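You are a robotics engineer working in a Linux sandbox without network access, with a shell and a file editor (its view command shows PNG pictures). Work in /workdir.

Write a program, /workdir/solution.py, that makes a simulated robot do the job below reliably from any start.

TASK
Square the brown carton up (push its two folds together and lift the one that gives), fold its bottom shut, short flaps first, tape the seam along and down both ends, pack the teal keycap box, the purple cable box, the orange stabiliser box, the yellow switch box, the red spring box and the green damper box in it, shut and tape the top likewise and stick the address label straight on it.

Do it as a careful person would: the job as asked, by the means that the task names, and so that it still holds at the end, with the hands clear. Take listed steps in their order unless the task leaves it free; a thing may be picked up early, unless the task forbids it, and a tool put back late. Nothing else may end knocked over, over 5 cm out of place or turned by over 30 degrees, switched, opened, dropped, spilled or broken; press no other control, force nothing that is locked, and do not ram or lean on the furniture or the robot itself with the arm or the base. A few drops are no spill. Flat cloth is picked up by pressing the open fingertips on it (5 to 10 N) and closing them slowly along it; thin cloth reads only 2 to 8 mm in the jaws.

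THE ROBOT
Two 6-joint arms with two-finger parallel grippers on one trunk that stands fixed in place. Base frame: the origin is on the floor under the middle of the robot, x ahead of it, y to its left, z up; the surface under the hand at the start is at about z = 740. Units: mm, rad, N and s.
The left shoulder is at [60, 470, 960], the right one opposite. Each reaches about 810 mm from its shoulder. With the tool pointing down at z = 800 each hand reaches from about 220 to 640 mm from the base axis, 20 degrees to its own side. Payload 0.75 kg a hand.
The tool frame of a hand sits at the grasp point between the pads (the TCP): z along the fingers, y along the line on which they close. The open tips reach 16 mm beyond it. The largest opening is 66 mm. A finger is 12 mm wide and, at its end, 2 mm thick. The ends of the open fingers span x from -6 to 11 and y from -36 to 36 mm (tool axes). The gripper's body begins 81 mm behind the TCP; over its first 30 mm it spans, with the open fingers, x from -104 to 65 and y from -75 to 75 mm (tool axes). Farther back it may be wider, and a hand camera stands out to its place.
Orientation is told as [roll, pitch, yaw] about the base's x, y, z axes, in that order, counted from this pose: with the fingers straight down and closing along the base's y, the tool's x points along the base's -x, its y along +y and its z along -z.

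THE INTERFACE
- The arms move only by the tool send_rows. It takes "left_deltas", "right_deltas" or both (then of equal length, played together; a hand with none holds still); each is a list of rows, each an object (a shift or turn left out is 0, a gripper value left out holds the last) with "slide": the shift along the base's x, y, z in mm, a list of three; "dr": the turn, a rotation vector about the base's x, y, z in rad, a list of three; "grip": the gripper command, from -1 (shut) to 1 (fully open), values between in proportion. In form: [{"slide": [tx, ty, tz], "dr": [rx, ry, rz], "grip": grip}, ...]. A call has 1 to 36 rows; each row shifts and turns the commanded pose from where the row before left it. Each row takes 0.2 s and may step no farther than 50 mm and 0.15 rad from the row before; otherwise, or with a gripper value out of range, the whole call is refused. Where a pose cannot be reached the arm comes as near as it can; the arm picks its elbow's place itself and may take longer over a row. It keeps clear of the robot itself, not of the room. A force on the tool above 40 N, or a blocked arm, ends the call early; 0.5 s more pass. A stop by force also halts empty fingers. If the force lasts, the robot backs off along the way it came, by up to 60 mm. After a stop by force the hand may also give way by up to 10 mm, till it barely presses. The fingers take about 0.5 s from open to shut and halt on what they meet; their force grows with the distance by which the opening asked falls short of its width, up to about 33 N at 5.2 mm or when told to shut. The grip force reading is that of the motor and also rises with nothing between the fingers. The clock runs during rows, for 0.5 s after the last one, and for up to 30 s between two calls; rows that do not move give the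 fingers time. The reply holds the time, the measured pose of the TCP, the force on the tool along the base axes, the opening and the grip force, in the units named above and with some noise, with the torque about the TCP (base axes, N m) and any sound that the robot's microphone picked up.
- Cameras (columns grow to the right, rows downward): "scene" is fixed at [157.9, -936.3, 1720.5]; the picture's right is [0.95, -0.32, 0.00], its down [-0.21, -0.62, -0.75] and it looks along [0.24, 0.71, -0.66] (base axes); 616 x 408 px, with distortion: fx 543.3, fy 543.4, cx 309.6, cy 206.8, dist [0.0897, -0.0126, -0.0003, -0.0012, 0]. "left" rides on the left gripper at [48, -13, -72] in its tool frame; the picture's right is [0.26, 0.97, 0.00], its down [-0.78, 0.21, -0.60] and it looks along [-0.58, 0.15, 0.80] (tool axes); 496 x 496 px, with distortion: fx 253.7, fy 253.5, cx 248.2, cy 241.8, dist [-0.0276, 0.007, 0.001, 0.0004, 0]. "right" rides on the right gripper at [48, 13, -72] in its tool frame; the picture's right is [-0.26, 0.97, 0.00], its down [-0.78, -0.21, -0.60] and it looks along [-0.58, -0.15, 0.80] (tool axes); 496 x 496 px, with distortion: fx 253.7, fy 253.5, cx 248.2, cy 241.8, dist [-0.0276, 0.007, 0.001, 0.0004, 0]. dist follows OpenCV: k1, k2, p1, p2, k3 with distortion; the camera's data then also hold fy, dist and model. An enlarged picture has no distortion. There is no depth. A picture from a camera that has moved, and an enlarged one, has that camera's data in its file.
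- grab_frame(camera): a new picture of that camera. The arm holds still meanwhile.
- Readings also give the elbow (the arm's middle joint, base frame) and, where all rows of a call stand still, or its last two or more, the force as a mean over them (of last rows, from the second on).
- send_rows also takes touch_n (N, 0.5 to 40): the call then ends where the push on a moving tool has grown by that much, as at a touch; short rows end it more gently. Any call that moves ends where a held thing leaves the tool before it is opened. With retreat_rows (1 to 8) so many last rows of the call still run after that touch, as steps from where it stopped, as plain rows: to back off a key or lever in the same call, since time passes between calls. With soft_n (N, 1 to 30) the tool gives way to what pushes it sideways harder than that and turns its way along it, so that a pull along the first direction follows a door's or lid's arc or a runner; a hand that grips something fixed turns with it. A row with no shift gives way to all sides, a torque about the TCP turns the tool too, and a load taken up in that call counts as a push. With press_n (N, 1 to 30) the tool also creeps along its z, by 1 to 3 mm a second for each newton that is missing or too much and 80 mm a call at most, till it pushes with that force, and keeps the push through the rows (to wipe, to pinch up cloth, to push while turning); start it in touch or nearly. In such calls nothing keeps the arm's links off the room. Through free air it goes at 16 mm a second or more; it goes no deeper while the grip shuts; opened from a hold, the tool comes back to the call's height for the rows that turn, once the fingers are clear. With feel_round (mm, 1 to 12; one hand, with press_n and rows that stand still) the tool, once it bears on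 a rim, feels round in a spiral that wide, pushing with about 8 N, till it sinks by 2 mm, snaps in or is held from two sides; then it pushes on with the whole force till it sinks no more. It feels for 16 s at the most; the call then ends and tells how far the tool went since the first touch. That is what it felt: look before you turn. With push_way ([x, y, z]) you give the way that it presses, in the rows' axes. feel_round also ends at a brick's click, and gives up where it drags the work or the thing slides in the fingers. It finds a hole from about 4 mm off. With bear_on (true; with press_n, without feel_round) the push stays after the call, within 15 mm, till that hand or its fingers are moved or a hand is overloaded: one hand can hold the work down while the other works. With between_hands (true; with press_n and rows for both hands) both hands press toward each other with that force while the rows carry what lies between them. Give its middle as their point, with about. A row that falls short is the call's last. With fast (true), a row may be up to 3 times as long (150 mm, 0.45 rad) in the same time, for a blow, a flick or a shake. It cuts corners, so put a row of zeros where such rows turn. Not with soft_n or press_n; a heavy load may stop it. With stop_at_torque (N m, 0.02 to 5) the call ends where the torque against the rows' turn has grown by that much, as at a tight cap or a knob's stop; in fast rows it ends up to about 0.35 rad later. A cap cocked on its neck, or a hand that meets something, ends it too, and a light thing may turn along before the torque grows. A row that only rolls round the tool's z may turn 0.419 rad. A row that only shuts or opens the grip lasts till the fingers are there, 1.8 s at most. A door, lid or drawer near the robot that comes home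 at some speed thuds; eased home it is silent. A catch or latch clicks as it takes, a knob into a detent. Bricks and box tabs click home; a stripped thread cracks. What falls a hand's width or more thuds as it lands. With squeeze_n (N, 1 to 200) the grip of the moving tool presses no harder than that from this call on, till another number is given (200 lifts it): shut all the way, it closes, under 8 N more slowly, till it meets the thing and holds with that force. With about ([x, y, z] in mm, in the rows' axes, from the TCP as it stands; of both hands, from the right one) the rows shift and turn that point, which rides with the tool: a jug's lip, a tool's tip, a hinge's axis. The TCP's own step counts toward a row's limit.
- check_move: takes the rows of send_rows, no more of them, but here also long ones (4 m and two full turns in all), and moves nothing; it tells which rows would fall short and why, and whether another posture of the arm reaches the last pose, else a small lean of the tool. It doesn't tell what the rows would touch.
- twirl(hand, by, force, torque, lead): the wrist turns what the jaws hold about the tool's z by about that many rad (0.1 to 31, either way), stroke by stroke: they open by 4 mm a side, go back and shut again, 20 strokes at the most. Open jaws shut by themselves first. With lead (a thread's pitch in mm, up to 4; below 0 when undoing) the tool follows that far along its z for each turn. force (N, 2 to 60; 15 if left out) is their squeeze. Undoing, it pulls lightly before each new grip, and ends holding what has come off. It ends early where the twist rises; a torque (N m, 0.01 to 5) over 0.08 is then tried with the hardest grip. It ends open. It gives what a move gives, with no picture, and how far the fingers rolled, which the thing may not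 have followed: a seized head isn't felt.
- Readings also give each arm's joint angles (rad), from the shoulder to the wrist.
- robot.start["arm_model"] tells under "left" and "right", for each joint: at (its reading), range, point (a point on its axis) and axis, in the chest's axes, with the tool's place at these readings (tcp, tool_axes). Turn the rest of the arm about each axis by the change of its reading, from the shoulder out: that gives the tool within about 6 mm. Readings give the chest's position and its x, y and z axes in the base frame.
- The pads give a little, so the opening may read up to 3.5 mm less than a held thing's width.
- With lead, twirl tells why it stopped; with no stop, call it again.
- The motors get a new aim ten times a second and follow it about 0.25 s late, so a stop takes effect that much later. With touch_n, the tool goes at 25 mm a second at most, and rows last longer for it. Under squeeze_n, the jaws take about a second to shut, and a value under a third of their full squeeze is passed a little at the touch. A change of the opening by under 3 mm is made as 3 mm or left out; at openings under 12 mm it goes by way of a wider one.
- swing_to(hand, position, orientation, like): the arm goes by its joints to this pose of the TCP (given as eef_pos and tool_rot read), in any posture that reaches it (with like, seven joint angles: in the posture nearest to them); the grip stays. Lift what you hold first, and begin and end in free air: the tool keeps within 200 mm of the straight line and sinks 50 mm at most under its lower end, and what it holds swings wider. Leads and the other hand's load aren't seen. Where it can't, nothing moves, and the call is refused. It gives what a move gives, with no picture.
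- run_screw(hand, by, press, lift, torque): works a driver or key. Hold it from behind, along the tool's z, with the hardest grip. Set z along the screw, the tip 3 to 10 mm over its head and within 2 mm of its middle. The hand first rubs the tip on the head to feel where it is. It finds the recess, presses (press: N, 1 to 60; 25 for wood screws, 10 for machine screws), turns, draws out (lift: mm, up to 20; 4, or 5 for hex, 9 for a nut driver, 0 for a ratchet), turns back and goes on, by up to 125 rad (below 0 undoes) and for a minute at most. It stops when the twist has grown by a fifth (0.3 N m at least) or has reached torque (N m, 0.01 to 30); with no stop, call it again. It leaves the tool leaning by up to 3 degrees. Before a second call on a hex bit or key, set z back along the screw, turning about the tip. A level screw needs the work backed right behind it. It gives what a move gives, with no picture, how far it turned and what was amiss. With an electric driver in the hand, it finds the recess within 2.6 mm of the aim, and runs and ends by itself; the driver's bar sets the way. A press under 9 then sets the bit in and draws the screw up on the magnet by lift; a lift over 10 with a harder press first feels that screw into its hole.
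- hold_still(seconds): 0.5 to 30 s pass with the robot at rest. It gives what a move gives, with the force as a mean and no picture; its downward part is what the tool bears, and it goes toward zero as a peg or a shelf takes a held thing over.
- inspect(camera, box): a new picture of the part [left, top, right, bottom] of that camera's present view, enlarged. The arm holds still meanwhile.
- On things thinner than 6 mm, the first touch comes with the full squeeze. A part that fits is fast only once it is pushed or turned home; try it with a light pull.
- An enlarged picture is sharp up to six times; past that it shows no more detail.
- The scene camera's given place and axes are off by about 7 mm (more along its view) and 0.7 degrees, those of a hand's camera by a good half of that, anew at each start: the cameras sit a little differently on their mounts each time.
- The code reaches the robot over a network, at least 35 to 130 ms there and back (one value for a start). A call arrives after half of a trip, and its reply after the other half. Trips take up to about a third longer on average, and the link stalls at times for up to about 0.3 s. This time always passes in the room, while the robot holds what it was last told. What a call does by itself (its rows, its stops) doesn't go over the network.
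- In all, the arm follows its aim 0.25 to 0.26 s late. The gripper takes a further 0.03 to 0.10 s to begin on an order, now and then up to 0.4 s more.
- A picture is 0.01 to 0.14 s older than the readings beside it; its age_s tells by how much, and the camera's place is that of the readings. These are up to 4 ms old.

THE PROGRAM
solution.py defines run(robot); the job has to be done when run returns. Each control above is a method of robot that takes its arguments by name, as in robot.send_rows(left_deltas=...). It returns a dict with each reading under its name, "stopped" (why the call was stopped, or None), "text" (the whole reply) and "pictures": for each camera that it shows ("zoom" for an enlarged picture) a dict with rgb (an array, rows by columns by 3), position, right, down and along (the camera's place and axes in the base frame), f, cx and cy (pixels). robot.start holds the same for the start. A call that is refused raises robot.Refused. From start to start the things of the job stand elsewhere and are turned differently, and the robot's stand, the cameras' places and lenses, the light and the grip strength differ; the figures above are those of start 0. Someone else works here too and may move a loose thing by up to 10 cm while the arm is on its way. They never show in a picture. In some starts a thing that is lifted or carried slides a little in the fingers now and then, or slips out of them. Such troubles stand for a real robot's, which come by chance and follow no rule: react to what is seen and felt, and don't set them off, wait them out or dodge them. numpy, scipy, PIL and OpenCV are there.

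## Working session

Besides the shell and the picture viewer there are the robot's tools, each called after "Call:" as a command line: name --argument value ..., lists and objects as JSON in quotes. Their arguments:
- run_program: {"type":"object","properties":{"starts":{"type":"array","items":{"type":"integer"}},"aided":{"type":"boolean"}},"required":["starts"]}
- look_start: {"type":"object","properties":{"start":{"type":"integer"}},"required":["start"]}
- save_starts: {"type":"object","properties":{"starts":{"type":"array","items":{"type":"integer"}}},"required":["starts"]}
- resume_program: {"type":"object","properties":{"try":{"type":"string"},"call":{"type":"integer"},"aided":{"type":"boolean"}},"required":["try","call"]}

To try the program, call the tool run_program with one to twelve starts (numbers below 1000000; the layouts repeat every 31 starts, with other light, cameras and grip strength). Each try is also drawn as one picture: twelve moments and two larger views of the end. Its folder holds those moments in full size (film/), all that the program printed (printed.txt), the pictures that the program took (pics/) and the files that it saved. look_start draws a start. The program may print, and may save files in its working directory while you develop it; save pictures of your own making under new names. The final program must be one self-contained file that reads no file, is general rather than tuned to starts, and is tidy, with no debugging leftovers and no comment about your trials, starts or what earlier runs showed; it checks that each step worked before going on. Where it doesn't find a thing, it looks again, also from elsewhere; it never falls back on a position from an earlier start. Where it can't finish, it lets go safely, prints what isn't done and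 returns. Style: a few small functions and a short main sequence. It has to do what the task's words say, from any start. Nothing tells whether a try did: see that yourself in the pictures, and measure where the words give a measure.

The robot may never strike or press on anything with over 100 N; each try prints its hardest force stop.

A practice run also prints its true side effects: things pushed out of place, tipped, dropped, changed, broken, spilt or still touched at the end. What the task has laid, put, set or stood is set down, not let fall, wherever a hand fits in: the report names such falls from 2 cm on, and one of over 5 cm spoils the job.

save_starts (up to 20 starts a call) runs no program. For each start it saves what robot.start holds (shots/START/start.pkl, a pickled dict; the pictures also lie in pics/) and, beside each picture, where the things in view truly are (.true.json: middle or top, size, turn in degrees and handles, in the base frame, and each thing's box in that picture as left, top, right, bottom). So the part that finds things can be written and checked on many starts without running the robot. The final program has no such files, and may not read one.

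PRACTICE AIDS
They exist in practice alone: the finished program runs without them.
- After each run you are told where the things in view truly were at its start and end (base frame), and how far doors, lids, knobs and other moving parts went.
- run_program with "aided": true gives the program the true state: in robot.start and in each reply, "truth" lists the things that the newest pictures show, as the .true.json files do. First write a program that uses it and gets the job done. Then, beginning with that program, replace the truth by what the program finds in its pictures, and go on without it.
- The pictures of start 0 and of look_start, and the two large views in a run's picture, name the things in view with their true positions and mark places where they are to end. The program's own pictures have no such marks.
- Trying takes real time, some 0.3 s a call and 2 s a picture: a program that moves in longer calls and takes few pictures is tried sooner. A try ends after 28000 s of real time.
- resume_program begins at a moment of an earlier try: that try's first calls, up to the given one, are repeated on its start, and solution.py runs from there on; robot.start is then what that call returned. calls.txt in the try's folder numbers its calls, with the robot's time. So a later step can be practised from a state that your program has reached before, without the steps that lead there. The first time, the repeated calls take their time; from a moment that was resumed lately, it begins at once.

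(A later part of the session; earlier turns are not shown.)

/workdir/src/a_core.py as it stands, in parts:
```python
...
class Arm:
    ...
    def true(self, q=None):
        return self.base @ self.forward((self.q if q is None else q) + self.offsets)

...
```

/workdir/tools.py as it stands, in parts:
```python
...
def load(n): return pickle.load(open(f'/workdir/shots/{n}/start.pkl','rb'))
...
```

```bash
cd /workdir; cat dv.py; echo ------; cat runs/016_start0/solution.py; echo ------; cat tmp/overbend.py; echo -----; cat tmp/standup.py
```

```text
"""development helpers: logging, resuming, pictures"""
import pickle, glob, copy, os
from core import *
from dev import project, rays, onplane
np.set_printoptions(precision=2,suppress=True,linewidth=200)
D=np.radians
class Dev(Rig):
    quiet=False
    def __init__(s,robot,src=None):
        s.log={}
        if src:
            s.robot=robot
            log=pickle.load(open(glob.glob('/workdir/runs/'+src+'*')[0]+'/log.pkl','rb')); now=robot.start.get('time')
            t=max(k for k in log if k<=now+.55) if now is not None else max(log)
            s.left,s.right,s.mem=pickle.loads(log[t]); s.arms=(s.left,s.right); s.log={k:v for k,v in log.items() if k<=t}; print('resumed at',t,now); s.reply=robot.start
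            for a in s.arms:
                if not hasattr(a,'push'): a.push=np.zeros(3); a.sent=a.goal.copy(); a.point=TIP
                if not hasattr(a,'load'): a.load=np.zeros((0,3))
                if not hasattr(a,'weight'): a.weight=0.; a.centre=np.zeros(3); a.sent=a.goal+a.give(a.goal,a.push)[0]
            s.obstacles=s.mem.setdefault('obstacles',{})
        else:
            super().__init__(robot); s.mem={'scene':{k:v for k,v in robot.start['pictures']['scene'].items() if k!='rgb'},'obstacles':s.obstacles}
        s.truth=robot.start.get('truth')
    def save(s):
        s.log[s.reply['time']]=pickle.dumps((s.left,s.right,s.mem)); pickle.dump(s.log,open('log.pkl','wb'))
    def send(s,rows,**o):
        ok=super().send(rows,**o)
        for l in s.reply['text'].split('\n'):
            if l and not l.startswith(('left_','right_','time','chest','left joints','right joints','stops so')): print('   >>',l[:110])
        s.save(); return ok
    def play(s,paths,grips=None,free=False,**o):
        want={a:a.true(p[-1][:6]) for a,p in paths.items()}
        ok=super().play(paths,grips,free,**o); s.save()
        if not s.quiet:
            for a in paths: s.show(a,want[a])
        return ok
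    def show(s,a,W=None):
        T=a.true(); W=a.true(a.goal) if W is None else W
        print(f"t{s.reply['time']} {a.side[0]} tip",apply(T,TIP).round(0),'err',(apply(T,TIP)-apply(W,TIP)).round(0),'F',a.force.round(0),'gap',a.gap)
    def pic(s,c,tag=None):
        r=s.robot.grab_frame(camera=c); return s._got(r,c,tag)
    def _got(s,r,c,tag):
        p=r['pictures'][c]; s.truth=r.get('truth')
        if tag: pickle.dump(dict(pic=p,q={a.side:a.q for a in s.arms},truth=s.truth),open(tag+'.pkl','wb'))
        return p
    def zoom(s,c,box,tag=None): return s._got(s.robot.inspect(camera=c,box=[int(b) for b in box]),'zoom',tag)
    def around(s,X,r,tag=None):
        p=s.mem['scene']; u=project(p,X); k=r*p['f']/((np.array(X)-p['position'])@p['along'])
        return s.zoom('scene',[max(0,u[0]-1.5*k),max(0,u[1]-k),min(615,u[0]+1.5*k),min(407,u[1]+k)],tag)
    def thing(s,name): return next((t for t in s.truth or [] if t['name']==name),None)
    def state(s,names=('brown carton',)):
        o=[]
        for t in s.truth or []:
            if 'now' in t: o.append(''.join(w[0] for w in t['name'].split()[2:])+'=%d'%t['now'])
            elif t['name'] in names: o.append(f"{t['name'].split()[-1]} {[int(v) for v in t['centre']]} yaw {t.get('yaw')} tilt {t.get('tilt')}")
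        print('    ',' '.join(sorted(o)))
    def wait(s,t): s.robot.hold_still(seconds=t)
GUN_C=np.array([141.5,-50.5,0])   # roller centre in the truth frame of the gun
def gunpose(t,guess):
    """frame at the roller's centre from a truth entry"""
    def res(v):
        Q=turn(v)@guess
        return np.r_[Q@[-93.4,-17,0]-(np.array(t['handles'][0])-t['centre']),
                     (np.degrees(np.arccos(abs(Q[2,2])))-min(t['tilt'],180-t['tilt']))*1.5,
                     1.5*np.hypot(*Q[:2,0])*((np.degrees(np.arctan2(Q[1,0],Q[0,0]))-t['yaw']+180)%360-180),v*3]
    Q=turn(least_squares(res,np.zeros(3)).x)@guess
    return frame(Q,np.array(t['centre'])+Q@GUN_C)
def gun_axes(az,a):
    """gun upright, drawn toward azimuth az, handle leaning a degrees that way"""
    return rot_z(D(az+90))@about([1,0,0],a)@rot_y(D(90))
H60=pointing(0,90).T@rot_y(D(60))
def gun_now(b,arm,show=True):
    t=b.thing('blue tape gun')
    if not t: return None
    G=gunpose(t,arm.true()[:3,:3]@H60); H=inverse(arm.true())@G
    if show: print('   roller',G[:3,3].round(0),'in tool',H[:3,3].round(0),np.degrees(turn_of(H[:3,:3]@H60.T)).round(0))
    return H

def cartonpose(truth,guess=None):
    """frame at the middle of the tube (x to the top end, y to the left fold, z from front to back wall), and the walls' angle"""
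    E={t['name'][13:]:t for t in truth if t['name'].startswith('brown carton')}
    def model(v):
        th=v[6]; e=vec(0,-np.cos(th),np.sin(th)); A=vec(0,115,0)-80*e; B=vec(0,-115,0)-80*e; C=B+160*e; Dd=A+160*e; X=vec(1,0,0); n=vec(0,np.sin(th),np.cos(th))
        P={'':((A+B)/2-1.5*UP,None),'left wall':(Dd,-X),'back wall':(C,-X),'right wall':(B,-X)}
        for end,s in (('bottom',-1),('top',1)):
            P[f'front {end} flap']=((A+B)/2+48*s*X,vec(0,-s,0)); P[f'back {end} flap']=((C+Dd)/2+48*s*X,vec(0,s,0))
            P[f'left {end} flap']=((A+Dd)/2+44*s*X,-s*e); P[f'right {end} flap']=((B+C)/2+44*s*X,s*e)
        return P
    def res(v,G):
        Q=turn(v[:3])@G; P=model(v); r=[]
        for k,t in E.items():
            if k in P:
                r+=list(Q@P[k][0]+v[3:6]-t.get('pivot',t.get('centre')))
                if P[k][1] is not None: r+=list(60*(Q@P[k][1]-t['axis']))
                if k in('left wall','right wall'): r.append(2*(np.degrees(v[6])-t['now']))
                if k=='back wall': r.append(2*(np.degrees(v[6])-179.5+t['now']))
        return np.r_[r,v[:3]*.1,(v[6]-np.pi/2)*.1]
    c=np.mean([t.get('centre',t.get('top')) for t in E.values()],0)
    fits=[(least_squares(res,np.r_[0,0,0,c,1.2],args=(G,)),G) for G in (np.eye(3),rot_y(np.pi/2),rot_y(-np.pi/2),rot_z(np.pi)@rot_y(np.pi/2),rot_z(np.pi)@rot_y(-np.pi/2))]
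    f,G=min(fits,key=lambda x:x[0].cost); v=f.x
    return frame(turn(v[:3])@G,v[3:6]),np.degrees(v[6]),np.sqrt(2*f.cost/len(f.fun))
def seecarton(b,cam='scene',show=True):
    if fake(b): return b.mem['K'],b.mem['th']
    b.pic(cam); K,th,e=cartonpose(b.truth); K=b.mem['K']=K; b.mem['th']=th; b.obstacles['carton']=(K,vec(130,118+80*abs(np.cos(D(th))),3+80*np.sin(D(th))))
    if show:
        fl=' '.join(sorted(''.join(w[0] for w in t['name'].split()[2:4])+'=%d'%t['now'] for t in b.truth if t['name'].endswith('flap')))
        print('    K',K[:3,3].round(0),'top',K[:3,0].round(2),'left az %.0f'%np.degrees(np.arctan2(K[1,1],K[0,1])),'th %.0f e%.1f'%(th,e),fl)
    b.save(); return K,th
def fake(b): return b.robot.__class__.__name__=='Fake'
def axes(z,y):
    y=unit(y); z=unit(z-y*(y@z)); return np.column_stack([np.cross(y,z),y,z])
def standing(K):
    """level frame on the table under the standing carton: y toward the robot's left along the seam"""
    y=K[:3,1]*np.sign(K[1,1]); a=np.arctan2(y[1],y[0])-np.pi/2
    return frame(rot_z(a),[K[0,3],K[1,3],0]),np.degrees(a)
def upright(b,K):
    a=np.arctan2(K[1,2],K[0,2])%np.pi-np.pi/2; B=frame(rot_z(a),[K[0,3],K[1,3],K[2,3]]); b.mem['B']=B; return B
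def onflap(B,long,s,f,r,off,along=0):
    """point at radius r on a flap folded f degrees, off its outer face"""
    f=D(f); h,z=(80,48) if long else (115,44); u=s*(h-r*np.sin(f)+off*np.cos(f)); z+=r*np.cos(f)+off*np.sin(f)
    return apply(B,[along,u,z] if long else [u,along,z])
def _box(lo,hi,d=12):
    g=np.stack(np.meshgrid(*[np.linspace(a,b,max(2,int((b-a)/d)+1)) for a,b in zip(lo,hi)],indexing='ij'),-1).reshape(-1,3)
    return g[((g==lo)|(g==hi)).any(1)]
BODY=np.r_[_box((-28,-78,-110),(28,78,-81)),_box((-30,-35,-200),(30,35,-110)),_box((-104,-30,-140),(-30,30,-81)),_box((30,-25,-95),(65,25,-68))]
def fingers(gap=0):
    return np.array([[x*(6+.22*(16-z))+2.5,s*(gap/2+t*(2+.25*(16-z))),z] for z in np.linspace(16,-75,14) for x in (-1,0,1) for s in (-1,1) for t in (0,1)])
def apart(TL,TR,gl=0,gr=0):
    from scipy.spatial import cKDTree
    return cKDTree(apply(TL,np.r_[BODY,fingers(gl)])).query(apply(TR,np.r_[BODY,fingers(gr)]))[0].min()
def flapgap(B,pts,long,s,f):
    """distance of points from a flap"""
    o=onflap(B,long,s,f,0,1.5); u=unit(onflap(B,long,s,f,1,1.5)-o); w=B[:3,0 if long else 1]; n=np.cross(u,w); d=pts-o
    return np.linalg.norm([np.maximum(abs(d@u-41)-41,0),np.maximum(abs(d@w)-(115 if long else 78),0),d@n],axis=0).min()
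------
import sys; sys.path.insert(0,'/workdir')
from dv import *
def run(robot):
    b=Dev(robot,'015'); L,R=b.arms
    C=frame(about(UP,-3),[425,88,0])
    Q=C[:3,:3]; Y=Q[:,1]
    P=lambda y,z,x=0: apply(C,[x,y,z])
    RL=lambda d: Q@pointing(-90,d,-90); RR=lambda d: Q@pointing(90,d)
    zl=741
    dist=lambda: print('   dist',np.linalg.norm(apply(L.true(),TIP)-apply(R.true(),TIP)).round(1))
    def arc(t): return P(-115-160*np.cos(D(t))-3,741+160*np.sin(D(t)))
    def dg(t): return unit(P(115,743)-arc(t))
    for t,dl,dr,f in ((18,55,55,10),(30,55,55,6),(45,50,55,4),(60,47,55,4),(75,45,55,4),(90,43,55,4),(97,43,55,4)):
        b.play({L:L.line([(tip_at(P(117,zl),RL(dl)),-f*Y-4*UP)],8),R:R.line([(tip_at(arc(t),RR(dr)),f*dg(t))],8)}); dist()
        b.pic('scene'); b.state()
    b.play({R:R.line([(tip_at(arc(t),RR(55)),2*dg(t)) for t in (85,75,65)]+[tip_at(arc(55)-15*dg(55),RR(55)),tip_at(arc(35)-25*dg(55),RR(55))],8)})
    for i in range(3):
        b.pic('scene'); b.state(); b.wait(5)
------
import sys; sys.path.insert(0,'/workdir')
from dv import *
def run(robot):
    b=Dev(robot,'016'); L,R=b.arms; b.quiet=True
    C=frame(about(UP,-3),[428,88,0]); Q=C[:3,:3]; Y=Q[:,1]
    P=lambda y,z,x=0: apply(C,[x,y,z])
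    RR=lambda d,r=0: Q@pointing(90,d,r); RL=lambda d: Q@pointing(-90,d,-90)
    def arc(t): return P(-115-160*np.cos(D(t)),743+160*np.sin(D(t)))
    def dg(t): return unit(P(115,743)-arc(t))
    b.play({R:R.line([(tip_at(arc(t)-3*Y,RR(55)),2*dg(t)) for t in (85,70,55)]+[tip_at(arc(40)-25*dg(55),RR(55))],12)}); seecarton(b)
    g=50; R.point=vec(2.5,g/2,16)
    def V(t,f,d,s=0,up=0):
        a=g*(np.sin(D(d))+np.cos(D(d))/np.tan(D(max(t,d))))
        return (tip_at(arc(t)+(s+a-3)*Y+(3+up)*UP,RR(d,90),R.point),np.asarray(f,float))
    b.play({R:R.line([V(30,[0,0,0],65,-25,50)])},{R:g/33-1},free=True); b.show(R); b.around([428,-50,830],160)
    b.play({R:R.line([V(30,[0,0,0],65,-25,0)],10)}); seecarton(b)
    s=0
    for t,f,d in ((33,3,65),(50,4,65),(70,4,65),(92,5,60)):
        s=-(t-33)*.7
        b.play({R:R.line([V(t,f*dg(t),d,s)],10),L:L.line([(tip_at(P(117+s,741),RL(43)),-f*Y-4*UP)],10)}); b.show(R); seecarton(b)
    b.play({R:R.line([V(97,3*Y-12*UP,58,s)],6)}); b.show(R); seecarton(b); b.around([428,0,830],160)
    b.play({L:L.line([tip_at(P(150+s,770),RL(45)),tip_at(P(330,860),RL(60))],25)}); seecarton(b)
    for t,f in ((110,11),(125,9),(142,7)):
        b.play({R:R.line([V(t,2*Y-f*UP,58,s)],8)}); b.show(R); seecarton(b)
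    b.around([428,0,830],160)
    b.wait(5)
    b.play({R:R.line([V(t,-1*UP,58,s) for t in (125,110,95)]+[V(85,[0,0,0],55,s-20,40)],10)}); seecarton(b)
    b.wait(10); seecarton(b)
-----
import sys; sys.path.insert(0,'/workdir')
from dv import *
def run(robot):
    b=Dev(robot,'033'); L,R=b.arms; b.quiet=True; R.point=TIP
    b.mem['K']=frame(about(UP,-4),[438,55,824]); K,th=seecarton(b)
    b.go(R,tip_at([330,-250,960],pointing(60,60,90)),step=30,free=True)
    h=80
    yaw0=np.arctan2(K[1,0],K[0,0]); goal=vec(410,30)
    def at(t,c):
        f=t*np.pi/2; return frame(rot_z(yaw0+t*(D(15)-yaw0))@rot_y(f),[*(K[:2,3]+t*(goal-K[:2,3])),740+c+130*np.sin(f)+(h+3)*np.cos(f)])
    Hs=[frame(pointing(az,0,roll),vec(-113,10,h+1.5)) for az,roll in ((-42,90),)]
    back=lambda d: frame(p=[0,0,-d])
    n=b.travel(L,*[[shifted(K@H@back(75),[0,40,60]),K@H@back(70),K@H]+[at(t,15)@H for t in np.linspace(.1,1,10)]+[at(1,0)@H@back(60)] for H in Hs],grip=.5); H=Hs[n]; b.show(L); print(n,np.degrees(L.q).round())
    b.go(L,K@H@back(70),free=True); b.show(L); b.around([330,80,900],110); b.go(L,K@H,step=12); b.around([330,80,900],110); b.show(L); print(b.grip(L,-1)); seecarton(b)
    for ts in ((.1,.2,.3),(.4,.5,.6),(.7,.8,.9,1)):
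        b.go(L,*[at(t,12)@H for t in ts],step=15); b.show(L); seecarton(b); print(np.degrees(L.q).round())
    b.go(L,at(1,0)@H,step=6); b.show(L); seecarton(b)
    b.grip(L,0.2); b.go(L,at(1,0)@H@back(60)); seecarton(b); b.around([410,20,860],200)
```

```bash
cd /workdir; for f in close1 close2 shortfold spread clampmove tape5 flip; do echo "------ $f"; cat tmp/$f.py; done; echo ---- 058; cat runs/058_start0/solution.py
```

```text
------ close1
import sys; sys.path.insert(0,'/workdir')
from dv import *
def run(robot):
    b=Dev(robot,'040'); L,R=b.arms; b.quiet=True
    K,th=seecarton(b); B=upright(b,K); Q=B[:3,:3]
    both=lambda f,step=12,**o: b.play({A:A.line(f(A),step) for A in (L,R)},**o)
    def S(A,f,off=-3,up=0):
        s=-A.sign; return tip_at(onflap(B,1,s,f,55,off)+up*UP,Q@pointing(-90*s,np.interp(-f,[0,90],[55,75]),-90*s))
    for A in (L,R): b.travel(A,[S(A,0,-30,70),S(A,0,-30)]+[S(A,f) for f in range(0,-70,-15)],grip=-1)
    both(lambda A:[S(A,0,-30)]+[S(A,f) for f in (0,-20,-40,-62)]); seecarton(b)
    both(lambda A:[S(A,-30,-3,0),S(A,-10,-15,70)],20); seecarton(b)
    def T(A,f,off=6,up=0):
        s=A.sign; return tip_at(onflap(B,0,s,f,40,off,-15*s)+up*UP,Q@(pointing(50,66,0) if s>0 else pointing(-90,72,-90)))
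    def G(A,f,off=6,r=58,up=0):
        s=-A.sign; return tip_at(onflap(B,1,s,f,r,off)+up*UP,Q@pointing(-90*s,np.interp(f,[-30,30,90],[20,25,30]),0))
    for top in (165,180):
        K,th=seecarton(b); B=upright(b,K); Q=B[:3,:3]
        for A in (L,R): b.travel(A,[T(A,75,6,110)]+[T(A,f) for f in range(75,170,15)],grip=-1)
        both(lambda A:[T(A,f) for f in range(75,top+1,15)]); b.show(L); b.show(R); seecarton(b); b.wait(6); seecarton(b)
        both(lambda A:[T(A,f) for f in (135,110,90)]+[T(A,75,6,110)],20); seecarton(b)
        if b.thing('brown carton left bottom flap') and b.thing('brown carton left bottom flap')['now']>85: break
    K,th=seecarton(b); B=upright(b,K); Q=B[:3,:3]; b.obstacles['carton']=(K,vec(130,118,115))
    for A in (L,R): b.travel(A,[G(A,-25,50,58,30)]+[G(A,f) for f in range(-30,100,15)],grip=-1)
    both(lambda A:[G(A,f) for f in range(-25,16,10)]); b.show(L); b.show(R); seecarton(b)
    both(lambda A:[G(A,f) for f in (25,35)],8); b.show(L); b.show(R); seecarton(b)
    if abs(L.force[1])>22: return
    both(lambda A:[G(A,f) for f in (50,65,80)]+[(G(A,90,4,52),-6*UP)],10); b.show(L); b.show(R); seecarton(b)
    b.around([430,-20,930],120)
------ close2
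import sys; sys.path.insert(0,'/workdir')
from dv import *
back=lambda d: frame(p=[0,0,-d])
def run(robot):
    b=Dev(robot,'033'); L,R=b.arms; b.quiet=True; R.point=TIP
    def both(f,step=12,**o):
        P={A:A.line(f(A),step) for A in (L,R)}
        if fake(b): print('apart',min(apart(L.forward(P[L][int(t*(len(P[L])-1))][:6]),R.forward(P[R][int(t*(len(P[R])-1))][:6])) for t in np.linspace(0,1,15)).round())
        return b.play(P,**o)
    b.mem['K']=frame(about(UP,-4),[438,55,824]); K,th=seecarton(b)
    b.go(R,tip_at([330,-250,960],pointing(60,60,90)),step=30,free=True)
    h=80; yaw0=np.arctan2(K[1,0],K[0,0]); goal=vec(430,-20)
    def at(t,c):
        f=t*np.pi/2; return frame(rot_z(yaw0+t*t*(D(60)-yaw0))@rot_y(f),[*(K[:2,3]+t*(goal-K[:2,3])),740+c+130*np.sin(f)+(h+3)*np.cos(f)])
    H=frame(pointing(-42,0,90),vec(-113,10,h+1.5))
    b.travel(L,[shifted(K@H@back(75),[0,40,60]),K@H@back(70),K@H]+[at(t,15)@H for t in np.linspace(.1,1,10)]+[at(1,0)@H@back(60)],grip=.5)
    b.go(L,K@H@back(70),free=True); b.go(L,K@H,step=12); print(b.grip(L,-1))
    b.go(L,*[at(t,12)@H for t in np.linspace(.1,1,10)],step=15); b.go(L,at(1,0)@H,step=6)
    b.grip(L,0.2); b.go(L,at(1,0)@H@back(70)); b.mem['K']=at(1,0); K,th=seecarton(b); B=upright(b,K); Q=B[:3,:3]
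    def S(A,f,off=-3,up=0):
        s=-A.sign; return tip_at(onflap(B,1,s,f,55,off)+up*UP,Q@pointing(-75*s if s>0 else 90,np.interp(-f,[0,90],[55,75]),-90*s))
    for A in (L,R): b.travel(A,[S(A,0,-30,70),S(A,0,-30)]+[S(A,f) for f in range(0,-70,-15)],grip=-1)
    both(lambda A:[S(A,0,-30)]+[S(A,f) for f in (0,-20,-40,-66)]); seecarton(b)
    both(lambda A:[S(A,-30,-3,0),S(A,-10,-15,70)],20); K,th=seecarton(b); B=upright(b,K); Q=B[:3,:3]
    def T(A,f,off=6,up=0):
        s=A.sign; az,dip,roll=(90,75,30) if s>0 else (0,75,180)
        return tip_at(onflap(B,0,s,f,np.interp(f,[0,45,90],[62,55,40]),off,15 if s>0 else 5)+up*UP,Q@pointing(az,np.interp(f,[0,90,165],[dip-20,dip-8,dip]),roll))
    for A in (L,R): b.travel(A,[T(A,0,40,40),T(A,0,35)]+[T(A,f) for f in range(0,170,15)],grip=-1)
    both(lambda A:[T(A,0,35)]+[T(A,f) for f in range(0,91,15)]); b.show(L); b.show(R); seecarton(b)
    both(lambda A:[T(A,f) for f in range(105,176,14)]); b.show(L); b.show(R); seecarton(b); b.around([430,-10,930],150); b.wait(4)
    both(lambda A:[T(A,f) for f in (135,110,90)]+[T(A,45,25,0),T(A,0,40,40)],20); K,th=seecarton(b); B=upright(b,K); Q=B[:3,:3]; b.obstacles['carton']=(K,vec(130,118,115))
    def G(A,f,off=6,r=58,up=0):
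        s=-A.sign; return tip_at(onflap(B,1,s,f,r,off,-20)+up*UP,Q@pointing(-70 if s>0 else 100,np.interp(f,[-30,30,90],[20,25,30]),0))
    for A in (L,R): b.travel(A,[G(A,-25,50,58,30)]+[G(A,f) for f in range(-30,100,15)],grip=-1)
    both(lambda A:[G(A,f) for f in range(-25,16,10)]); b.show(L); b.show(R); seecarton(b)
    both(lambda A:[G(A,f) for f in (25,35,50,65,80)]+[(G(A,90,4,55),-6*UP)],10); b.show(L); b.show(R); seecarton(b)
    b.around([430,-10,930],120)
------ shortfold
import sys; sys.path.insert(0,'/workdir')
from dv import *
def run(robot):
    b=Dev(robot,'037'); L,R=b.arms; b.quiet=True
    K,th=seecarton(b); B,yaw=standing(K); Q=B[:3,:3]
    def flap(s,f,r,off=4):
        f=D(f); return apply(B,[0,s*(115-r*np.sin(f)+off*np.cos(f)),K[2,3]+44+r*np.cos(f)+off*np.sin(f)])
    rr=lambda f: np.interp(f,[0,45,90],[65,58,42])
    def T(A,f,off=4):
        s=-A.sign; return tip_at(flap(s,f,rr(f),off),Q@pointing(-90*s,np.interp(f,[0,45,90,135],[25,25,38,52]),0))
    for A in (L,R): b.travel(A,[T(A,0,45)]+[T(A,f) for f in range(0,150,15)],grip=-1); b.show(A)
    for a,c in ((0,46),(60,91),(105,121),(135,151)):
        b.play({A:A.line([T(A,f) for f in range(a,c,15)],12) for A in (L,R)}); b.show(L); b.show(R); seecarton(b)
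    b.around([410,20,930],170)
    b.wait(2)
    b.play({A:A.line([T(A,f) for f in (120,90,60)]+[T(A,0,45)],20) for A in (L,R)}); seecarton(b)
    b.wait(10); seecarton(b); b.around([410,20,930],170)
------ spread
import sys; sys.path.insert(0,'/workdir')
from dv import *
def run(robot):
    b=Dev(robot,'040'); L,R=b.arms; b.quiet=True
    K,th=seecarton(b)
    a=np.arctan2(K[1,2],K[0,2])-np.pi/2; B=frame(rot_z(a),[K[0,3],K[1,3],0]); Q=B[:3,:3]; print('yaw',np.degrees(a)); b.mem['B']=B
    def flap(s,f,r,off=-3):
        f=D(f); return apply(B,[0,s*(80-r*np.sin(f)+off*np.cos(f)),K[2,3]+48+r*np.cos(f)+off*np.sin(f)])
    def T(A,f,off=-3,up=0):
        s=-A.sign; return tip_at(flap(s,f,55,off)+up*UP,Q@pointing(-90*s,np.interp(-f,[0,90],[55,75]),-90*s))
    for A in (L,R): b.travel(A,[T(A,0,-30,70),T(A,0,-30)]+[T(A,f) for f in range(0,-150,-15)],grip=-1); b.show(A)
    b.play({A:A.line([T(A,0,-30)],12) for A in (L,R)})
    for a,c in ((0,-46),(-60,-91),(-105,-121),(-135,-151)):
        b.play({A:A.line([T(A,f) for f in range(a,c,-15)],12) for A in (L,R)}); b.show(L); b.show(R); seecarton(b)
    b.around([430,-20,930],170)
    b.wait(20); seecarton(b)
    b.play({A:A.line([T(A,f) for f in (-120,-90)]+[T(A,-60,-3,70)],20) for A in (L,R)}); seecarton(b)
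    b.wait(10); seecarton(b); b.around([430,-20,930],170)
------ clampmove
import sys; sys.path.insert(0,'/workdir')
from dv import *
def run(robot):
    b=Dev(robot,'050'); L,R=b.arms; b.quiet=True
    b.mem['K']=shifted(b.mem['K'],[0,0,0])
    b.go(L,shifted(L.true(L.goal),[10,90,50]),free=True)
    K,th=seecarton(b); B=upright(b,K); b.obstacles['carton']=(B,vec(118,83,110))
    B2=frame(about(UP,-30),[425,-30,B[2,3]])
    def C(A,B,off=0,f=0,roll=0):
        s=-A.sign; T=B@tip_at([0,s*(83+off),5],pointing(-90*s,20,roll))
        return (T,-s*f*B[:3,1]) if f else T
    for A in (L,R): b.travel(A,[C(A,B,40),C(A,B),C(A,B2),C(A,B2,40)],grip=.6)
    both=lambda f,step=12,**o: b.play({A:A.line(f(A),step) for A in (L,R)},**o)
    both(lambda A:[C(A,B,0,1),C(A,B,0,8)],8); b.show(L); b.show(R); seecarton(b)
    both(lambda A:[C(A,shifted(blend(B,B2,t),[0,0,6*(t<1)]),0,8) for t in (0,.25,.5,.75,.99,1)],12); b.show(L); b.show(R); b.mem['K']=B2@inverse(B)@K; seecarton(b)
    both(lambda A:[C(A,B2,0,1),C(A,B2,40)],12,free=True); K,th=seecarton(b); B=upright(b,K); Q=B[:3,:3]; b.obstacles['carton']=(B,vec(118,83,110))
    G=frame(about(UP,10),[495,-271,769]); b.mem['G']=G
    Tg=G@frame(pointing(0,46,180),[-42,-17,0]); back=frame(p=[0,0,-70])
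    b.travel(R,[Tg@back,Tg],grip=1); b.settle(R,Tg@back); b.go(R,Tg,step=10); b.show(R); print(b.grip(R,-1))
    H=inverse(Tg)@G@frame(p=GUN_C); R.point=H[:3,3]; R.centre=apply(inverse(Tg)@G,[20,0,0]); R.weight=4.4
    b.go(R,shifted(Tg,[0,0,120]),step=10); b.show(R)
    b.around([480,-280,890],130)
    if not fake(b):
        t=b.thing('blue tape gun'); print(t); G2=gunpose(t,(R.true()@H)[:3,:3]); H2=inverse(R.true())@G2
        print(H[:3,3],H2[:3,3],np.degrees(turn_of(H2[:3,:3]@H[:3,:3].T))); H=H2
    b.mem['H']=H; b.save()
    S=lambda z,f=0: (tip_at(apply(B,[-70,0,z]),Q@pointing(0,45,180)),-f*UP)
    b.travel(L,[S(150)[0],S(50)[0]],grip=1); b.settle(L,S(130)[0]); b.around(K[:3,3]+60*UP,130)
    b.go(L,S(75,2),S(53,8),S(53,14),step=8); b.show(L); seecarton(b); b.around(K[:3,3]+60*UP,130)
    az=np.degrees(np.arctan2(Q[1,0],Q[0,0]))+180
    T=lambda x,z,a: frame(gun_axes(az,a),apply(B,[x,0,z]))@inverse(H)
    way=[T(142,85,35),T(142,40,18),T(140,0,5),T(130,0,5),T(130,50,12),T(115,65,15),T(0,65,15),T(-115,65,45),T(-130,50,50),T(-130,0,50),T(-130,0,25)]
    for w in way: print(w[:3,3].round(),np.linalg.norm(w[:3,3]-200*w[:3,2]-R.shoulder).round(),[np.degrees(q).round() for q in R.postures(w)])
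------ tape5
import sys; sys.path.insert(0,'/workdir')
from dv import *
import re
def run(robot):
    b=Dev(robot,'051'); L,R=b.arms; b.quiet=True
    K,th=seecarton(b); B=upright(b,K); Q=B[:3,:3]; H=b.mem['H']; X=Q[:,0]
    az=np.degrees(np.arctan2(Q[1,0],Q[0,0]))+180
    T=lambda x,z,a: frame(gun_axes(az,a),apply(B,[x,0,z]))@inverse(H)
    def see(r=110,x=70):
        b.around(apply(B,[x,0,30]),r)
        if fake(b): return
        t=b.thing('blue tape gun')
        if t:
            G=gunpose(t,(R.true()@H)[:3,:3]); print('t',b.reply['time'],'roller',apply(inverse(B),G[:3,3]).round(),'read',apply(inverse(B),(R.true()@H)[:3,3]).round(),'goal',apply(inverse(B),(R.true(R.goal)@H)[:3,3]).round(),'lean',np.degrees(np.arcsin(X@G[:3,0])).round(),'F',(Q.T@R.force).round())
            return G
    def feel(pose):
        for d in range(0,44,4):
            b.go(R,pose(d),step=8)
            if re.search(r'heard:.*rip',b.reply['text']) or fake(b) and d>16: print('d',d); return d+4
    b.go(R,shifted(R.true(R.goal),[0,-20,120]),free=True)
    R.load=apply(H,[[0,0,0],[-105,113,0],[-105,5,0]])
    b.travel(R,[T(160,95,30),T(160,40,15),T(155,0,5),T(130,0,5),T(115,65,15),T(0,65,15),T(-115,65,45),T(-130,0,50)])
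    b.go(R,T(160,40,15),T(155,5,5),free=True)
    log=pickle.load(open('/workdir/runs/054_start0/log.pkl','rb')); H=b.mem['H']=pickle.loads(log[max(log)])[2]['H']; R.point=H[:3,3]
    b.go(R,T(145,0,5),free=True); see()
    d=feel(lambda d:T(128-d,0,5)); x=128-d
    b.go(R,T(x,0,5),T(x,45,12),T(x,74,20),step=6); see()
    b.go(R,T(min(x,106),72,20),(T(min(x,106),63,20),-12*UP),step=6); see()
    b.go(R,(T(-5,63,15),-12*UP),step=8); see(130,50)
    S=lambda x,y,z,az,d,r,f=0: (tip_at(apply(B,[x,y,z]),Q@pointing(az,d,r)),-f*UP)
    b.go(L,S(-70,0,75,0,45,180),S(-70,80,85,0,45,180),step=12)
    b.travel(L,[S(-10,100,100,-75,40,0)[0],S(-10,62,51,-75,40,0)[0]],grip=-1)
    b.play({L:L.line([S(-10,65,70,-75,40,0),S(-10,62,51,-75,40,0,3),S(-10,62,51,-75,40,0,18)],10)},{L:-1})
    b.go(R,(T(-105,63,45),-12*UP),step=10); see(110,-70)
    b.go(R,(T(-130,60,52),-6*UP),T(-136,42,55),step=6); see(110,-70)
    d=feel(lambda d:T(-128+d,42,55)); x=-128+d; see(110,-70)
    b.go(R,T(x,42,55),T(x,-10,55),step=6); see(110,-70)
    b.go(R,T(x-6,-10,30),step=8); see(110,-70)
    b.go(R,T(-165,-10,28),T(-175,90,28),step=8,free=True); seecarton(b)
    b.go(L,shifted(L.true(L.goal),[20,50,50]),free=True)
    b.go(R,shifted(R.true(R.goal),[40,-200,30]),free=True)
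    b.travel(L,[B@tip_at([-170,90,60],pointing(-45,15,180))],grip=1); b.pic('left')
------ flip
import sys; sys.path.insert(0,'/workdir')
from dv import *
def run(robot):
    b=Dev(robot,'055'); L,R=b.arms; b.quiet=True
    K,th=seecarton(b); B=upright(b,K); Q=B[:3,:3]; H=b.mem['H']; b.obstacles['carton']=(B,vec(118,83,55))
    b.go(L,shifted(L.true(L.goal),[20,50,50]),free=True)
    b.go(R,shifted(R.true(R.goal),[0,-20,70]),free=True)
    Tg=b.mem['G']@frame(p=GUN_C)@inverse(H); back=frame(p=[0,0,-70])
    b.travel(R,[shifted(Tg,100*UP),Tg]); b.go(R,shifted(Tg,25*UP),free=True); b.around([480,-280,800],130); print(b.thing('blue tape gun'))
    b.go(R,(Tg,-4*UP),step=6); b.show(R); R.weight=0; R.load=np.zeros((0,3)); R.point=TIP; b.grip(R,1); R.anchor(); b.go(R,Tg@back,shifted(Tg@back,80*UP)); b.around([480,-280,800],130); print(b.thing('blue tape gun'))
    b.travel(R,[B@tip_at([-190,-70,70],pointing(50,15,180))],grip=1); b.pic('right')
    both=lambda f,step=12,**o: b.play({A:A.line(f(A),step) for A in (L,R)},**o)
    def C(A,B,t,off=0,f=0,d=15,roll=180):
        s=-A.sign; T=B@frame(rot_y(t*np.pi))@tip_at([0,s*(83+off),0],pointing(-90*s,(d if t<.5 else 22)*np.cos(t*np.pi),roll)) 
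        return (T,-s*f*B[:3,1]) if f else T
    F=13; B2=frame(about(UP,-10),[420,-15,869]); M=lambda A,B,off=0,f=0: C(A,B,0,off,f,30 if A is L else 10,0)
    for A in (L,R): b.travel(A,[shifted(M(A,B,20),30*UP),M(A,B,20),M(A,B),M(A,B2),M(A,B2,30)],grip=.7)
    both(lambda A:[M(A,B,20),M(A,B,0,1),M(A,B,0,F)],10); b.show(L); b.show(R); seecarton(b)
    both(lambda A:[M(A,shifted(B,15*UP),0,F)]); seecarton(b)
    both(lambda A:[M(A,shifted(blend(B,B2,t),15*UP),0,F) for t in (.25,.5,.75,1)]); seecarton(b)
    both(lambda A:[M(A,B2,0,F)]); both(lambda A:[M(A,B2,0,1),M(A,B2,30)],free=True); b.mem['K']=B2@inverse(B)@K
    K,th=seecarton(b); B=upright(b,K); Q=B[:3,:3]; b.obstacles['carton']=(B,vec(118,83,55))
    top=frame(Q,[420,-15,955]); end=frame(Q,[420,-15,791])
    ts=np.linspace(0,1,13)
    for A in (L,R): b.travel(A,[C(A,B,0,45),C(A,B,0)]+[C(A,top,t) for t in ts]+[C(A,end,1),C(A,end,1,20)],grip=.7)
    both(lambda A:[C(A,B,0,20),C(A,B,0,0,1),C(A,B,0,0,F)],10); b.show(L); b.show(R); seecarton(b)
    both(lambda A:[C(A,top,0,0,F)],12); b.show(L); b.show(R); seecarton(b)
    for part in (ts[1:5],ts[5:9],ts[9:]):
        both(lambda A:[C(A,top,t,0,F) for t in part],20); b.show(L); b.show(R); seecarton(b)
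    both(lambda A:[C(A,end,1,0,F)],12); b.show(L); b.show(R); seecarton(b)
    both(lambda A:[C(A,end,1,0,1),C(A,end,1,20),shifted(C(A,end,1,45),60*UP)],12,free=True); seecarton(b)
---- 058
import sys; sys.path.insert(0,'/workdir')
from dv import *
def run(robot):
    b=Dev(robot,'056'); L,R=b.arms; b.quiet=True
    B=b.mem['B']; Q=B[:3,:3]
    both=lambda f,step=12,**o: b.play({A:A.line(f(A),step) for A in (L,R)},**o)
    def C(A,B,t,off=0,f=0,d=0,roll=180):
        s=-A.sign; T=B@frame(rot_y(t*np.pi))@tip_at([0,s*(83+off),0],pointing(-90*s,d,roll)) 
        return (T,-s*f*B[:3,1]) if f else T
    F=13
    top=frame(Q,[420,-15,955]); end=frame(Q,[420,-15,791])
    def rep():
        K,th=seecarton(b)
        for A in (L,R): print('   ',A.side[0],apply(inverse(K),apply(A.true(),[[2.5,s*28,16] for s in (1,-1)])).round().ravel(),'F',(Q.T@A.force).round())
        return fake(b) or K[2,3]>800
    for ts in ((.42,.5,.58,.67,.75),(.83,),(.92,),(1,)):
        both(lambda A:[C(A,top,t,0,F) for t in ts],20)
        if not rep(): return
    for u in (.33,.67,1):
        both(lambda A:[C(A,blend(top,end,u),1,0,F,-22*u)],20)
        if not rep(): return
```

View /workdir/start0/pics/000_scene.png

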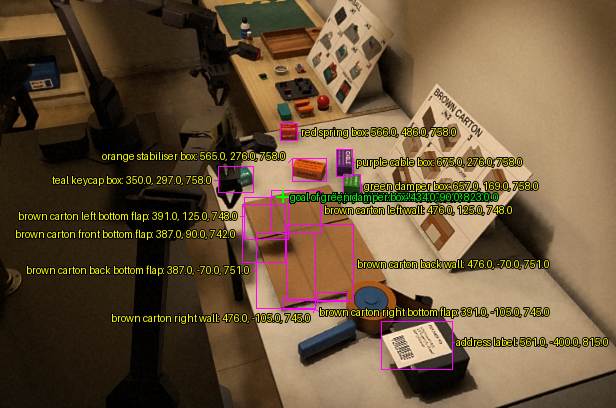

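```bash
cd /workdir; cat tools.py mm.py dry.py; cat tmp/reach.py; python3 - <<'E'
import json
for t in json.load(open('/workdir/shots/0/pics/000_scene.true.json')): print(t)
E
```

```text
import pickle, json, numpy as np, cv2
from PIL import Image
def load(n): return pickle.load(open(f'/workdir/shots/{n}/start.pkl','rb'))
def truth(n):
    d={}
    for c in ('scene','left','right'):
        for t in json.load(open(f'/workdir/shots/{n}/pics/000_{c}.true.json'))['things']:
            d.setdefault(t['name'],t)
    return d
def montage(ims,cols,path,scale=1.0):
    ims=[np.asarray(Image.open(i).convert('RGB')) if isinstance(i,str) else i for i in ims]
    h=max(i.shape[0] for i in ims); w=max(i.shape[1] for i in ims)
    rows=(len(ims)+cols-1)//cols
    M=np.zeros((rows*h,cols*w,3),np.uint8)
    for k,i in enumerate(ims): M[k//cols*h:k//cols*h+i.shape[0],k%cols*w:k%cols*w+i.shape[1]]=i
    if scale!=1: M=cv2.resize(M,None,fx=scale,fy=scale,interpolation=cv2.INTER_AREA if scale<1 else cv2.INTER_CUBIC)
    Image.fromarray(M).save(path)
import sys,glob
from tools import *
run=sorted(glob.glob('/workdir/runs/*'))[-1] if len(sys.argv)<2 or sys.argv[1]=='-' else glob.glob('/workdir/runs/'+sys.argv[1]+'*')[0]
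f=[x for x in sorted(glob.glob(run+'/pics/*.png')) if '/000_' not in x]
if len(sys.argv)>2: f=eval('f['+sys.argv[2]+']') if ':' in sys.argv[2] else [f[int(i)] for i in sys.argv[2].split(',')]
cols=int(sys.argv[3]) if len(sys.argv)>3 else 3
print(run,[x.split('/')[-1][:-4] for x in f])
montage(f,cols,'/workdir/tmp/m.png',float(sys.argv[4]) if len(sys.argv)>4 else 0.8)
"""kinematic dry run of solution.py: python3 dry.py [start]"""
import sys,os,runpy,json
sys.path.insert(0,'/workdir')
from dv import *
import tools
class Fake:
    class Refused(Exception): pass
    def __init__(s,n):
        s.start=tools.load(n); s.start['truth']=list(tools.truth(n).values()); s.t=0; s.rig=None; s.gap={'left':66,'right':66}
    def reply(s):
        r=dict(s.start); r['time']=s.t; r['text']=''
        for a in s.rig.arms:
            T=a.forward(a.goal); r[a.side+'_eef_pos']=T[:3,3]; r[a.side+'_tool_rot']=Rotation.from_matrix(T[:3,:3]@np.diag([-1,1,-1])).as_euler('xyz')
            r[a.side+'_joint angles']=np.insert(a.goal,2,0); r[a.side+'_finger_gap']=s.gap[a.side]
        r['pictures']=dict(s.start['pictures'],zoom=s.start['pictures']['scene']); return r
    def send_rows(s,**k):
        for h in s.gap:
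            for row in k.get(h+'_deltas',[]):
                if 'grip' in row: s.gap[h]=33*(row['grip']+1)
        s.t=round(s.t+.5+.2*len(k.get('left_deltas') or k.get('right_deltas')),1); return s.reply()
    def grab_frame(s,**k): return s.reply()
    inspect=hold_still=grab_frame
f=Fake(int(sys.argv[1]) if len(sys.argv)>1 else 0)
init=Dev.__init__
def patched(s,robot,src=None):
    if src: robot.start['time']=float(os.environ.get('T',1e9))
    init(s,robot,src); f.rig=s; s.quiet=not os.environ.get('V'); s.state=lambda *a:None
    if src: f.t=max(s.log)
Dev.__init__=patched
oj=Arm.postures
def j2(s,T,near=None):
    q=oj(s,T,near)
    if not q: j2.last=(T[:3,3].round(0),[np.degrees(x).round(0) for x in s.solutions(T)],None if near is None else np.degrees(near).round(0))
    return q
Arm.postures=j2
import atexit
atexit.register(lambda: hasattr(j2,'last') and print('last unreachable',*j2.last))
os.chdir('/workdir/tmp'); runpy.run_path('/workdir/solution.py')['run'](f); print('dry ok',f.t)
import sys; sys.path.insert(0,'/workdir')
from dv import *
import tools
names=['teal keycap box','purple cable box','orange stabiliser box','yellow switch box','red spring box','green damper box']
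for n in range(31):
    st=tools.load(n); tr=tools.truth(n); L=Arm('left',st); R=Arm('right',st); o=[]
    for k,nm in enumerate(names):
        t=tr.get(nm)
        if not t: o.append('   --missing--   '); continue
        c=np.array(t['centre']); yaw=t['yaw']; best=0; who='-'
        for A in (L,R):
          for dip in range(90,20,-5):
            if any(A.postures(tip_at([c[0],c[1],z],pointing(yaw+a,dip,r))) for a in ((0,180) if k<3 else (0,90,180,270)) for r in (0,180) for z in (760,)):
                if dip>best: best=dip; who=A.side[0]
                break
        o.append('%4d %4d %4d %s%2d'%(c[0],c[1],yaw,who,best))
    c=tr['brown carton']; print('%2d'%n,'|'.join(o),'| C %d %d %d'%(c['centre'][0],c['centre'][1],c['yaw']))
print(tr[names[0]])
time_s
things
```

```bash
cd /workdir; python3 - <<'E'
import json,glob,numpy as np
for n in range(31):
    T={}
    for f in glob.glob(f'/workdir/shots/{n}/pics/*.true.json'):
        d=json.load(open(f))
        for t in (d if isinstance(d,list) else d['things']): T[t['name']]=t
    g=lambda k: next((t for m,t in T.items() if m.startswith(k)),None)
    s=f'{n:2d} '
    c=T.get('brown carton')
    s+='C(%d,%d,%d) '%(c['centre'][0],c['centre'][1],c['yaw']) if c else 'C? '
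    for k in ('teal','purple','orange','yellow','red','green','blue tape','address'):
        t=g(k); s+=(k[0].upper() if k[0] in 'ba' else k[0])+('(%d,%d,%d) '%(*t.get('centre',t.get('top'))[:2],t.get('yaw',0)) if t else '? ')
    import pickle; p=pickle.load(open(f'/workdir/shots/{n}/start.pkl','rb'))['pictures']['scene']['position']
    print(s,np.round(p).astype(int))
E
```

```text
 0 C(476,90,-90) t(350,297,-171) p(675,276,-111) o(565,276,-35) y(327,436,48) r(566,486,163) g(657,169,-115) B? A(561,-400,-90)  [ 158 -936 1720]
 1 C(421,91,-88) t(371,348,3) p(623,325,100) o(435,434,8) y(473,296,80) r(538,451,-35) g(685,430,128) B? A(460,-418,-95)  [ -12  977 1696]
 2 C(376,165,-85) t(328,344,179) p(608,115,-82) o(638,228,23) y(320,410,163) r(523,438,-42) g(616,514,168) B(445,-221,10) A(511,-350,-90)  [ 196  692 1632]
 3 C(316,54,-65) t(408,425,-162) p(499,286,-112) o(507,156,-99) y(325,333,9) r(408,296,49) g(526,429,120) B? A(477,-401,-92)  [ 215 -726 1498]
 4 C(319,117,-81) t(323,316,137) p(444,320,-85) o(585,220,-176) y(511,508,147) r(429,425,167) g(524,395,-41) B? A(482,-417,-90)  [-225  577 2007]
 5 C(351,134,-90) t(361,358,1) p(460,324,-112) o(566,410,97) y(692,445,4) r(462,434,151) g(331,439,68) B? A(524,-386,-90)  [ 218 -729 1523]
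 6 C(337,52,-87) t(314,396,144) p(383,276,-16) o(531,407,33) y(425,363,40) r(499,273,85) g(516,75,-108) B? A(472,-472,-86)  [ 119 -750 1491]
 7 C(461,85,-93) t(363,301,54) p(485,293,18) o(662,217,53) y(503,447,-92) r(359,441,-173) g(619,433,0) B? A(453,-418,-86)  [ 322 -723 1492]
 8 C(426,190,-90) t(313,396,-30) p(451,360,-8) o(613,308,139) y(372,592,-4) r(633,441,116) g(489,517,-58) B(445,-171,10) A(511,-300,-90)  [ -96  967 1779]
 9 C(491,56,-91) t(439,377,175) p(605,246,-55) o(719,221,3) y(461,303,75) r(691,366,-70) g(568,365,-76) B? A(607,-487,-82)  [ 156 -690 1547]
10 C(391,120,-80) t(426,497,143) p(454,362,29) o(613,200,-87) y(637,325,108) r(322,490,-46) g(348,299,107) B? A(623,-355,-95)  [  79 1086 1713]
11 C(440,119,-67) t(396,337,-174) p(319,488,-114) o(622,346,-147) y(623,446,172) r(601,231,-76) g(513,426,-63) B? A(373,-375,-81)  [-185 1329 1889]
12 C(524,73,-163) t(346,283,-144) p(615,509,-100) o(439,274,-85) y(345,422,-5) r(653,287,126) g(501,375,-115) B? A(633,-396,-82)  [  66 -673 1466]
13 C(401,7,-79) t(380,252,-84) p(369,403,115) o(607,263,-126) y(511,309,151) r(533,415,-70) g(618,371,-49) B? A(568,-482,-76)  [ -13  660 1974]
14 C(374,60,-65) t(383,344,-88) p(320,235,-17) o(576,87,33) y(627,394,146) r(517,306,-78) g(537,218,156) B? A(487,-463,-100)  [ 220 -854 1410]
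15 C(337,50,-80) t(364,450,-78) p(413,316,62) o(583,-22,-175) y(597,218,-54) r(317,301,35) g(476,453,51) B? A(395,-432,-69)  [  66 1030 1675]
16 C(476,90,-90) t(443,306,32) p(676,466,-111) o(613,286,-70) y(385,484,132) r(323,397,-177) g(573,428,-62) B? A(561,-400,-90)  [ 174 -908 1780]
17 C(440,145,-80) t(403,468,-179) p(441,329,160) o(610,407,-40) y(296,466,13) r(318,358,123) g(511,514,-71) B(455,-211,12) A(579,-374,-88)  [-409  894 2180]
18 C(426,-24,-101) t(305,229,-162) p(423,200,-156) o(627,-110,-27) y(634,213,19) r(604,334,84) g(538,241,18) B? A(486,-563,-89)  [ 181 -941 1380]
19 C(476,140,-90) t(685,372,161) p(504,538,-171) o(663,212,-41) y(631,512,10) r(358,497,-41) g(360,353,-13) B? A(561,-350,-90)  [ 312  895 1434]
20 C(449,211,-97) t(322,424,151) p(452,508,168) o(681,502,-174) y(452,590,-33) r(658,410,-45) g(441,397,152) B(469,-170,9) A(607,-336,-73)  [-162  736 1962]
21 C(431,34,-114) t(334,281,-134) p(583,243,82) o(474,230,-111) y(364,417,-176) r(509,340,-77) g(444,418,-8) B? A(602,-470,-95)  [ 236 -664 1648]
22 C(476,90,-90) t(396,305,-86) p(683,295,152) o(554,335,-169) y(450,494,-175) r(579,240,17) g(632,474,-75) B? A(561,-400,-90)  [ 186 -741 1920]
23 C(426,-10,-90) t(313,174,-122) p(418,181,-74) o(619,166,-114) y(301,293,-151) r(616,268,78) g(442,358,-78) B? A(511,-500,-90)  [ -249 -1142  2045]
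24 C(476,-10,-90) t(359,170,171) p(666,184,100) o(342,285,148) y(416,385,-56) r(486,227,163) g(574,388,-40) B? A(561,-500,-90)  [ -60  564 1977]
25 C(387,-7,-68) t(454,225,108) p(575,9,-68) o(311,263,-106) y(614,154,4) r(399,331,-6) g(610,247,-53) B? A(584,-523,-77)  [  -2  763 1860]
26 C(394,87,-78) t(316,281,-75) p(439,335,-88) o(558,277,45) y(316,409,178) r(456,442,-121) g(587,424,1) B? A(448,-440,-87)  [-129  383 1590]
27 C(467,133,-82) t(456,323,-104) p(501,482,-109) o(617,473,70) y(407,524,102) r(666,342,72) g(576,333,-73) B? A(672,-391,-74)  [  91 -811 1912]
28 C(422,147,-102) t(319,394,-175) p(436,352,-91) o(649,189,138) y(561,507,-149) r(418,459,-48) g(596,412,-159) B? A(450,-389,-72)  [  32 -414 1663]
29 C(417,164,-88) t(453,374,-58) p(614,188,121) o(614,335,142) y(364,509,-84) r(484,520,-13) g(619,456,47) B? A(449,-389,-89)  [ -76 1002 1663]
30 C(456,85,-86) t(375,269,-9) p(651,231,115) o(547,261,-1) y(697,404,-2) r(541,370,-39) g(444,361,109) B? A(622,-411,-101)  [ 206 -536 1667]
```

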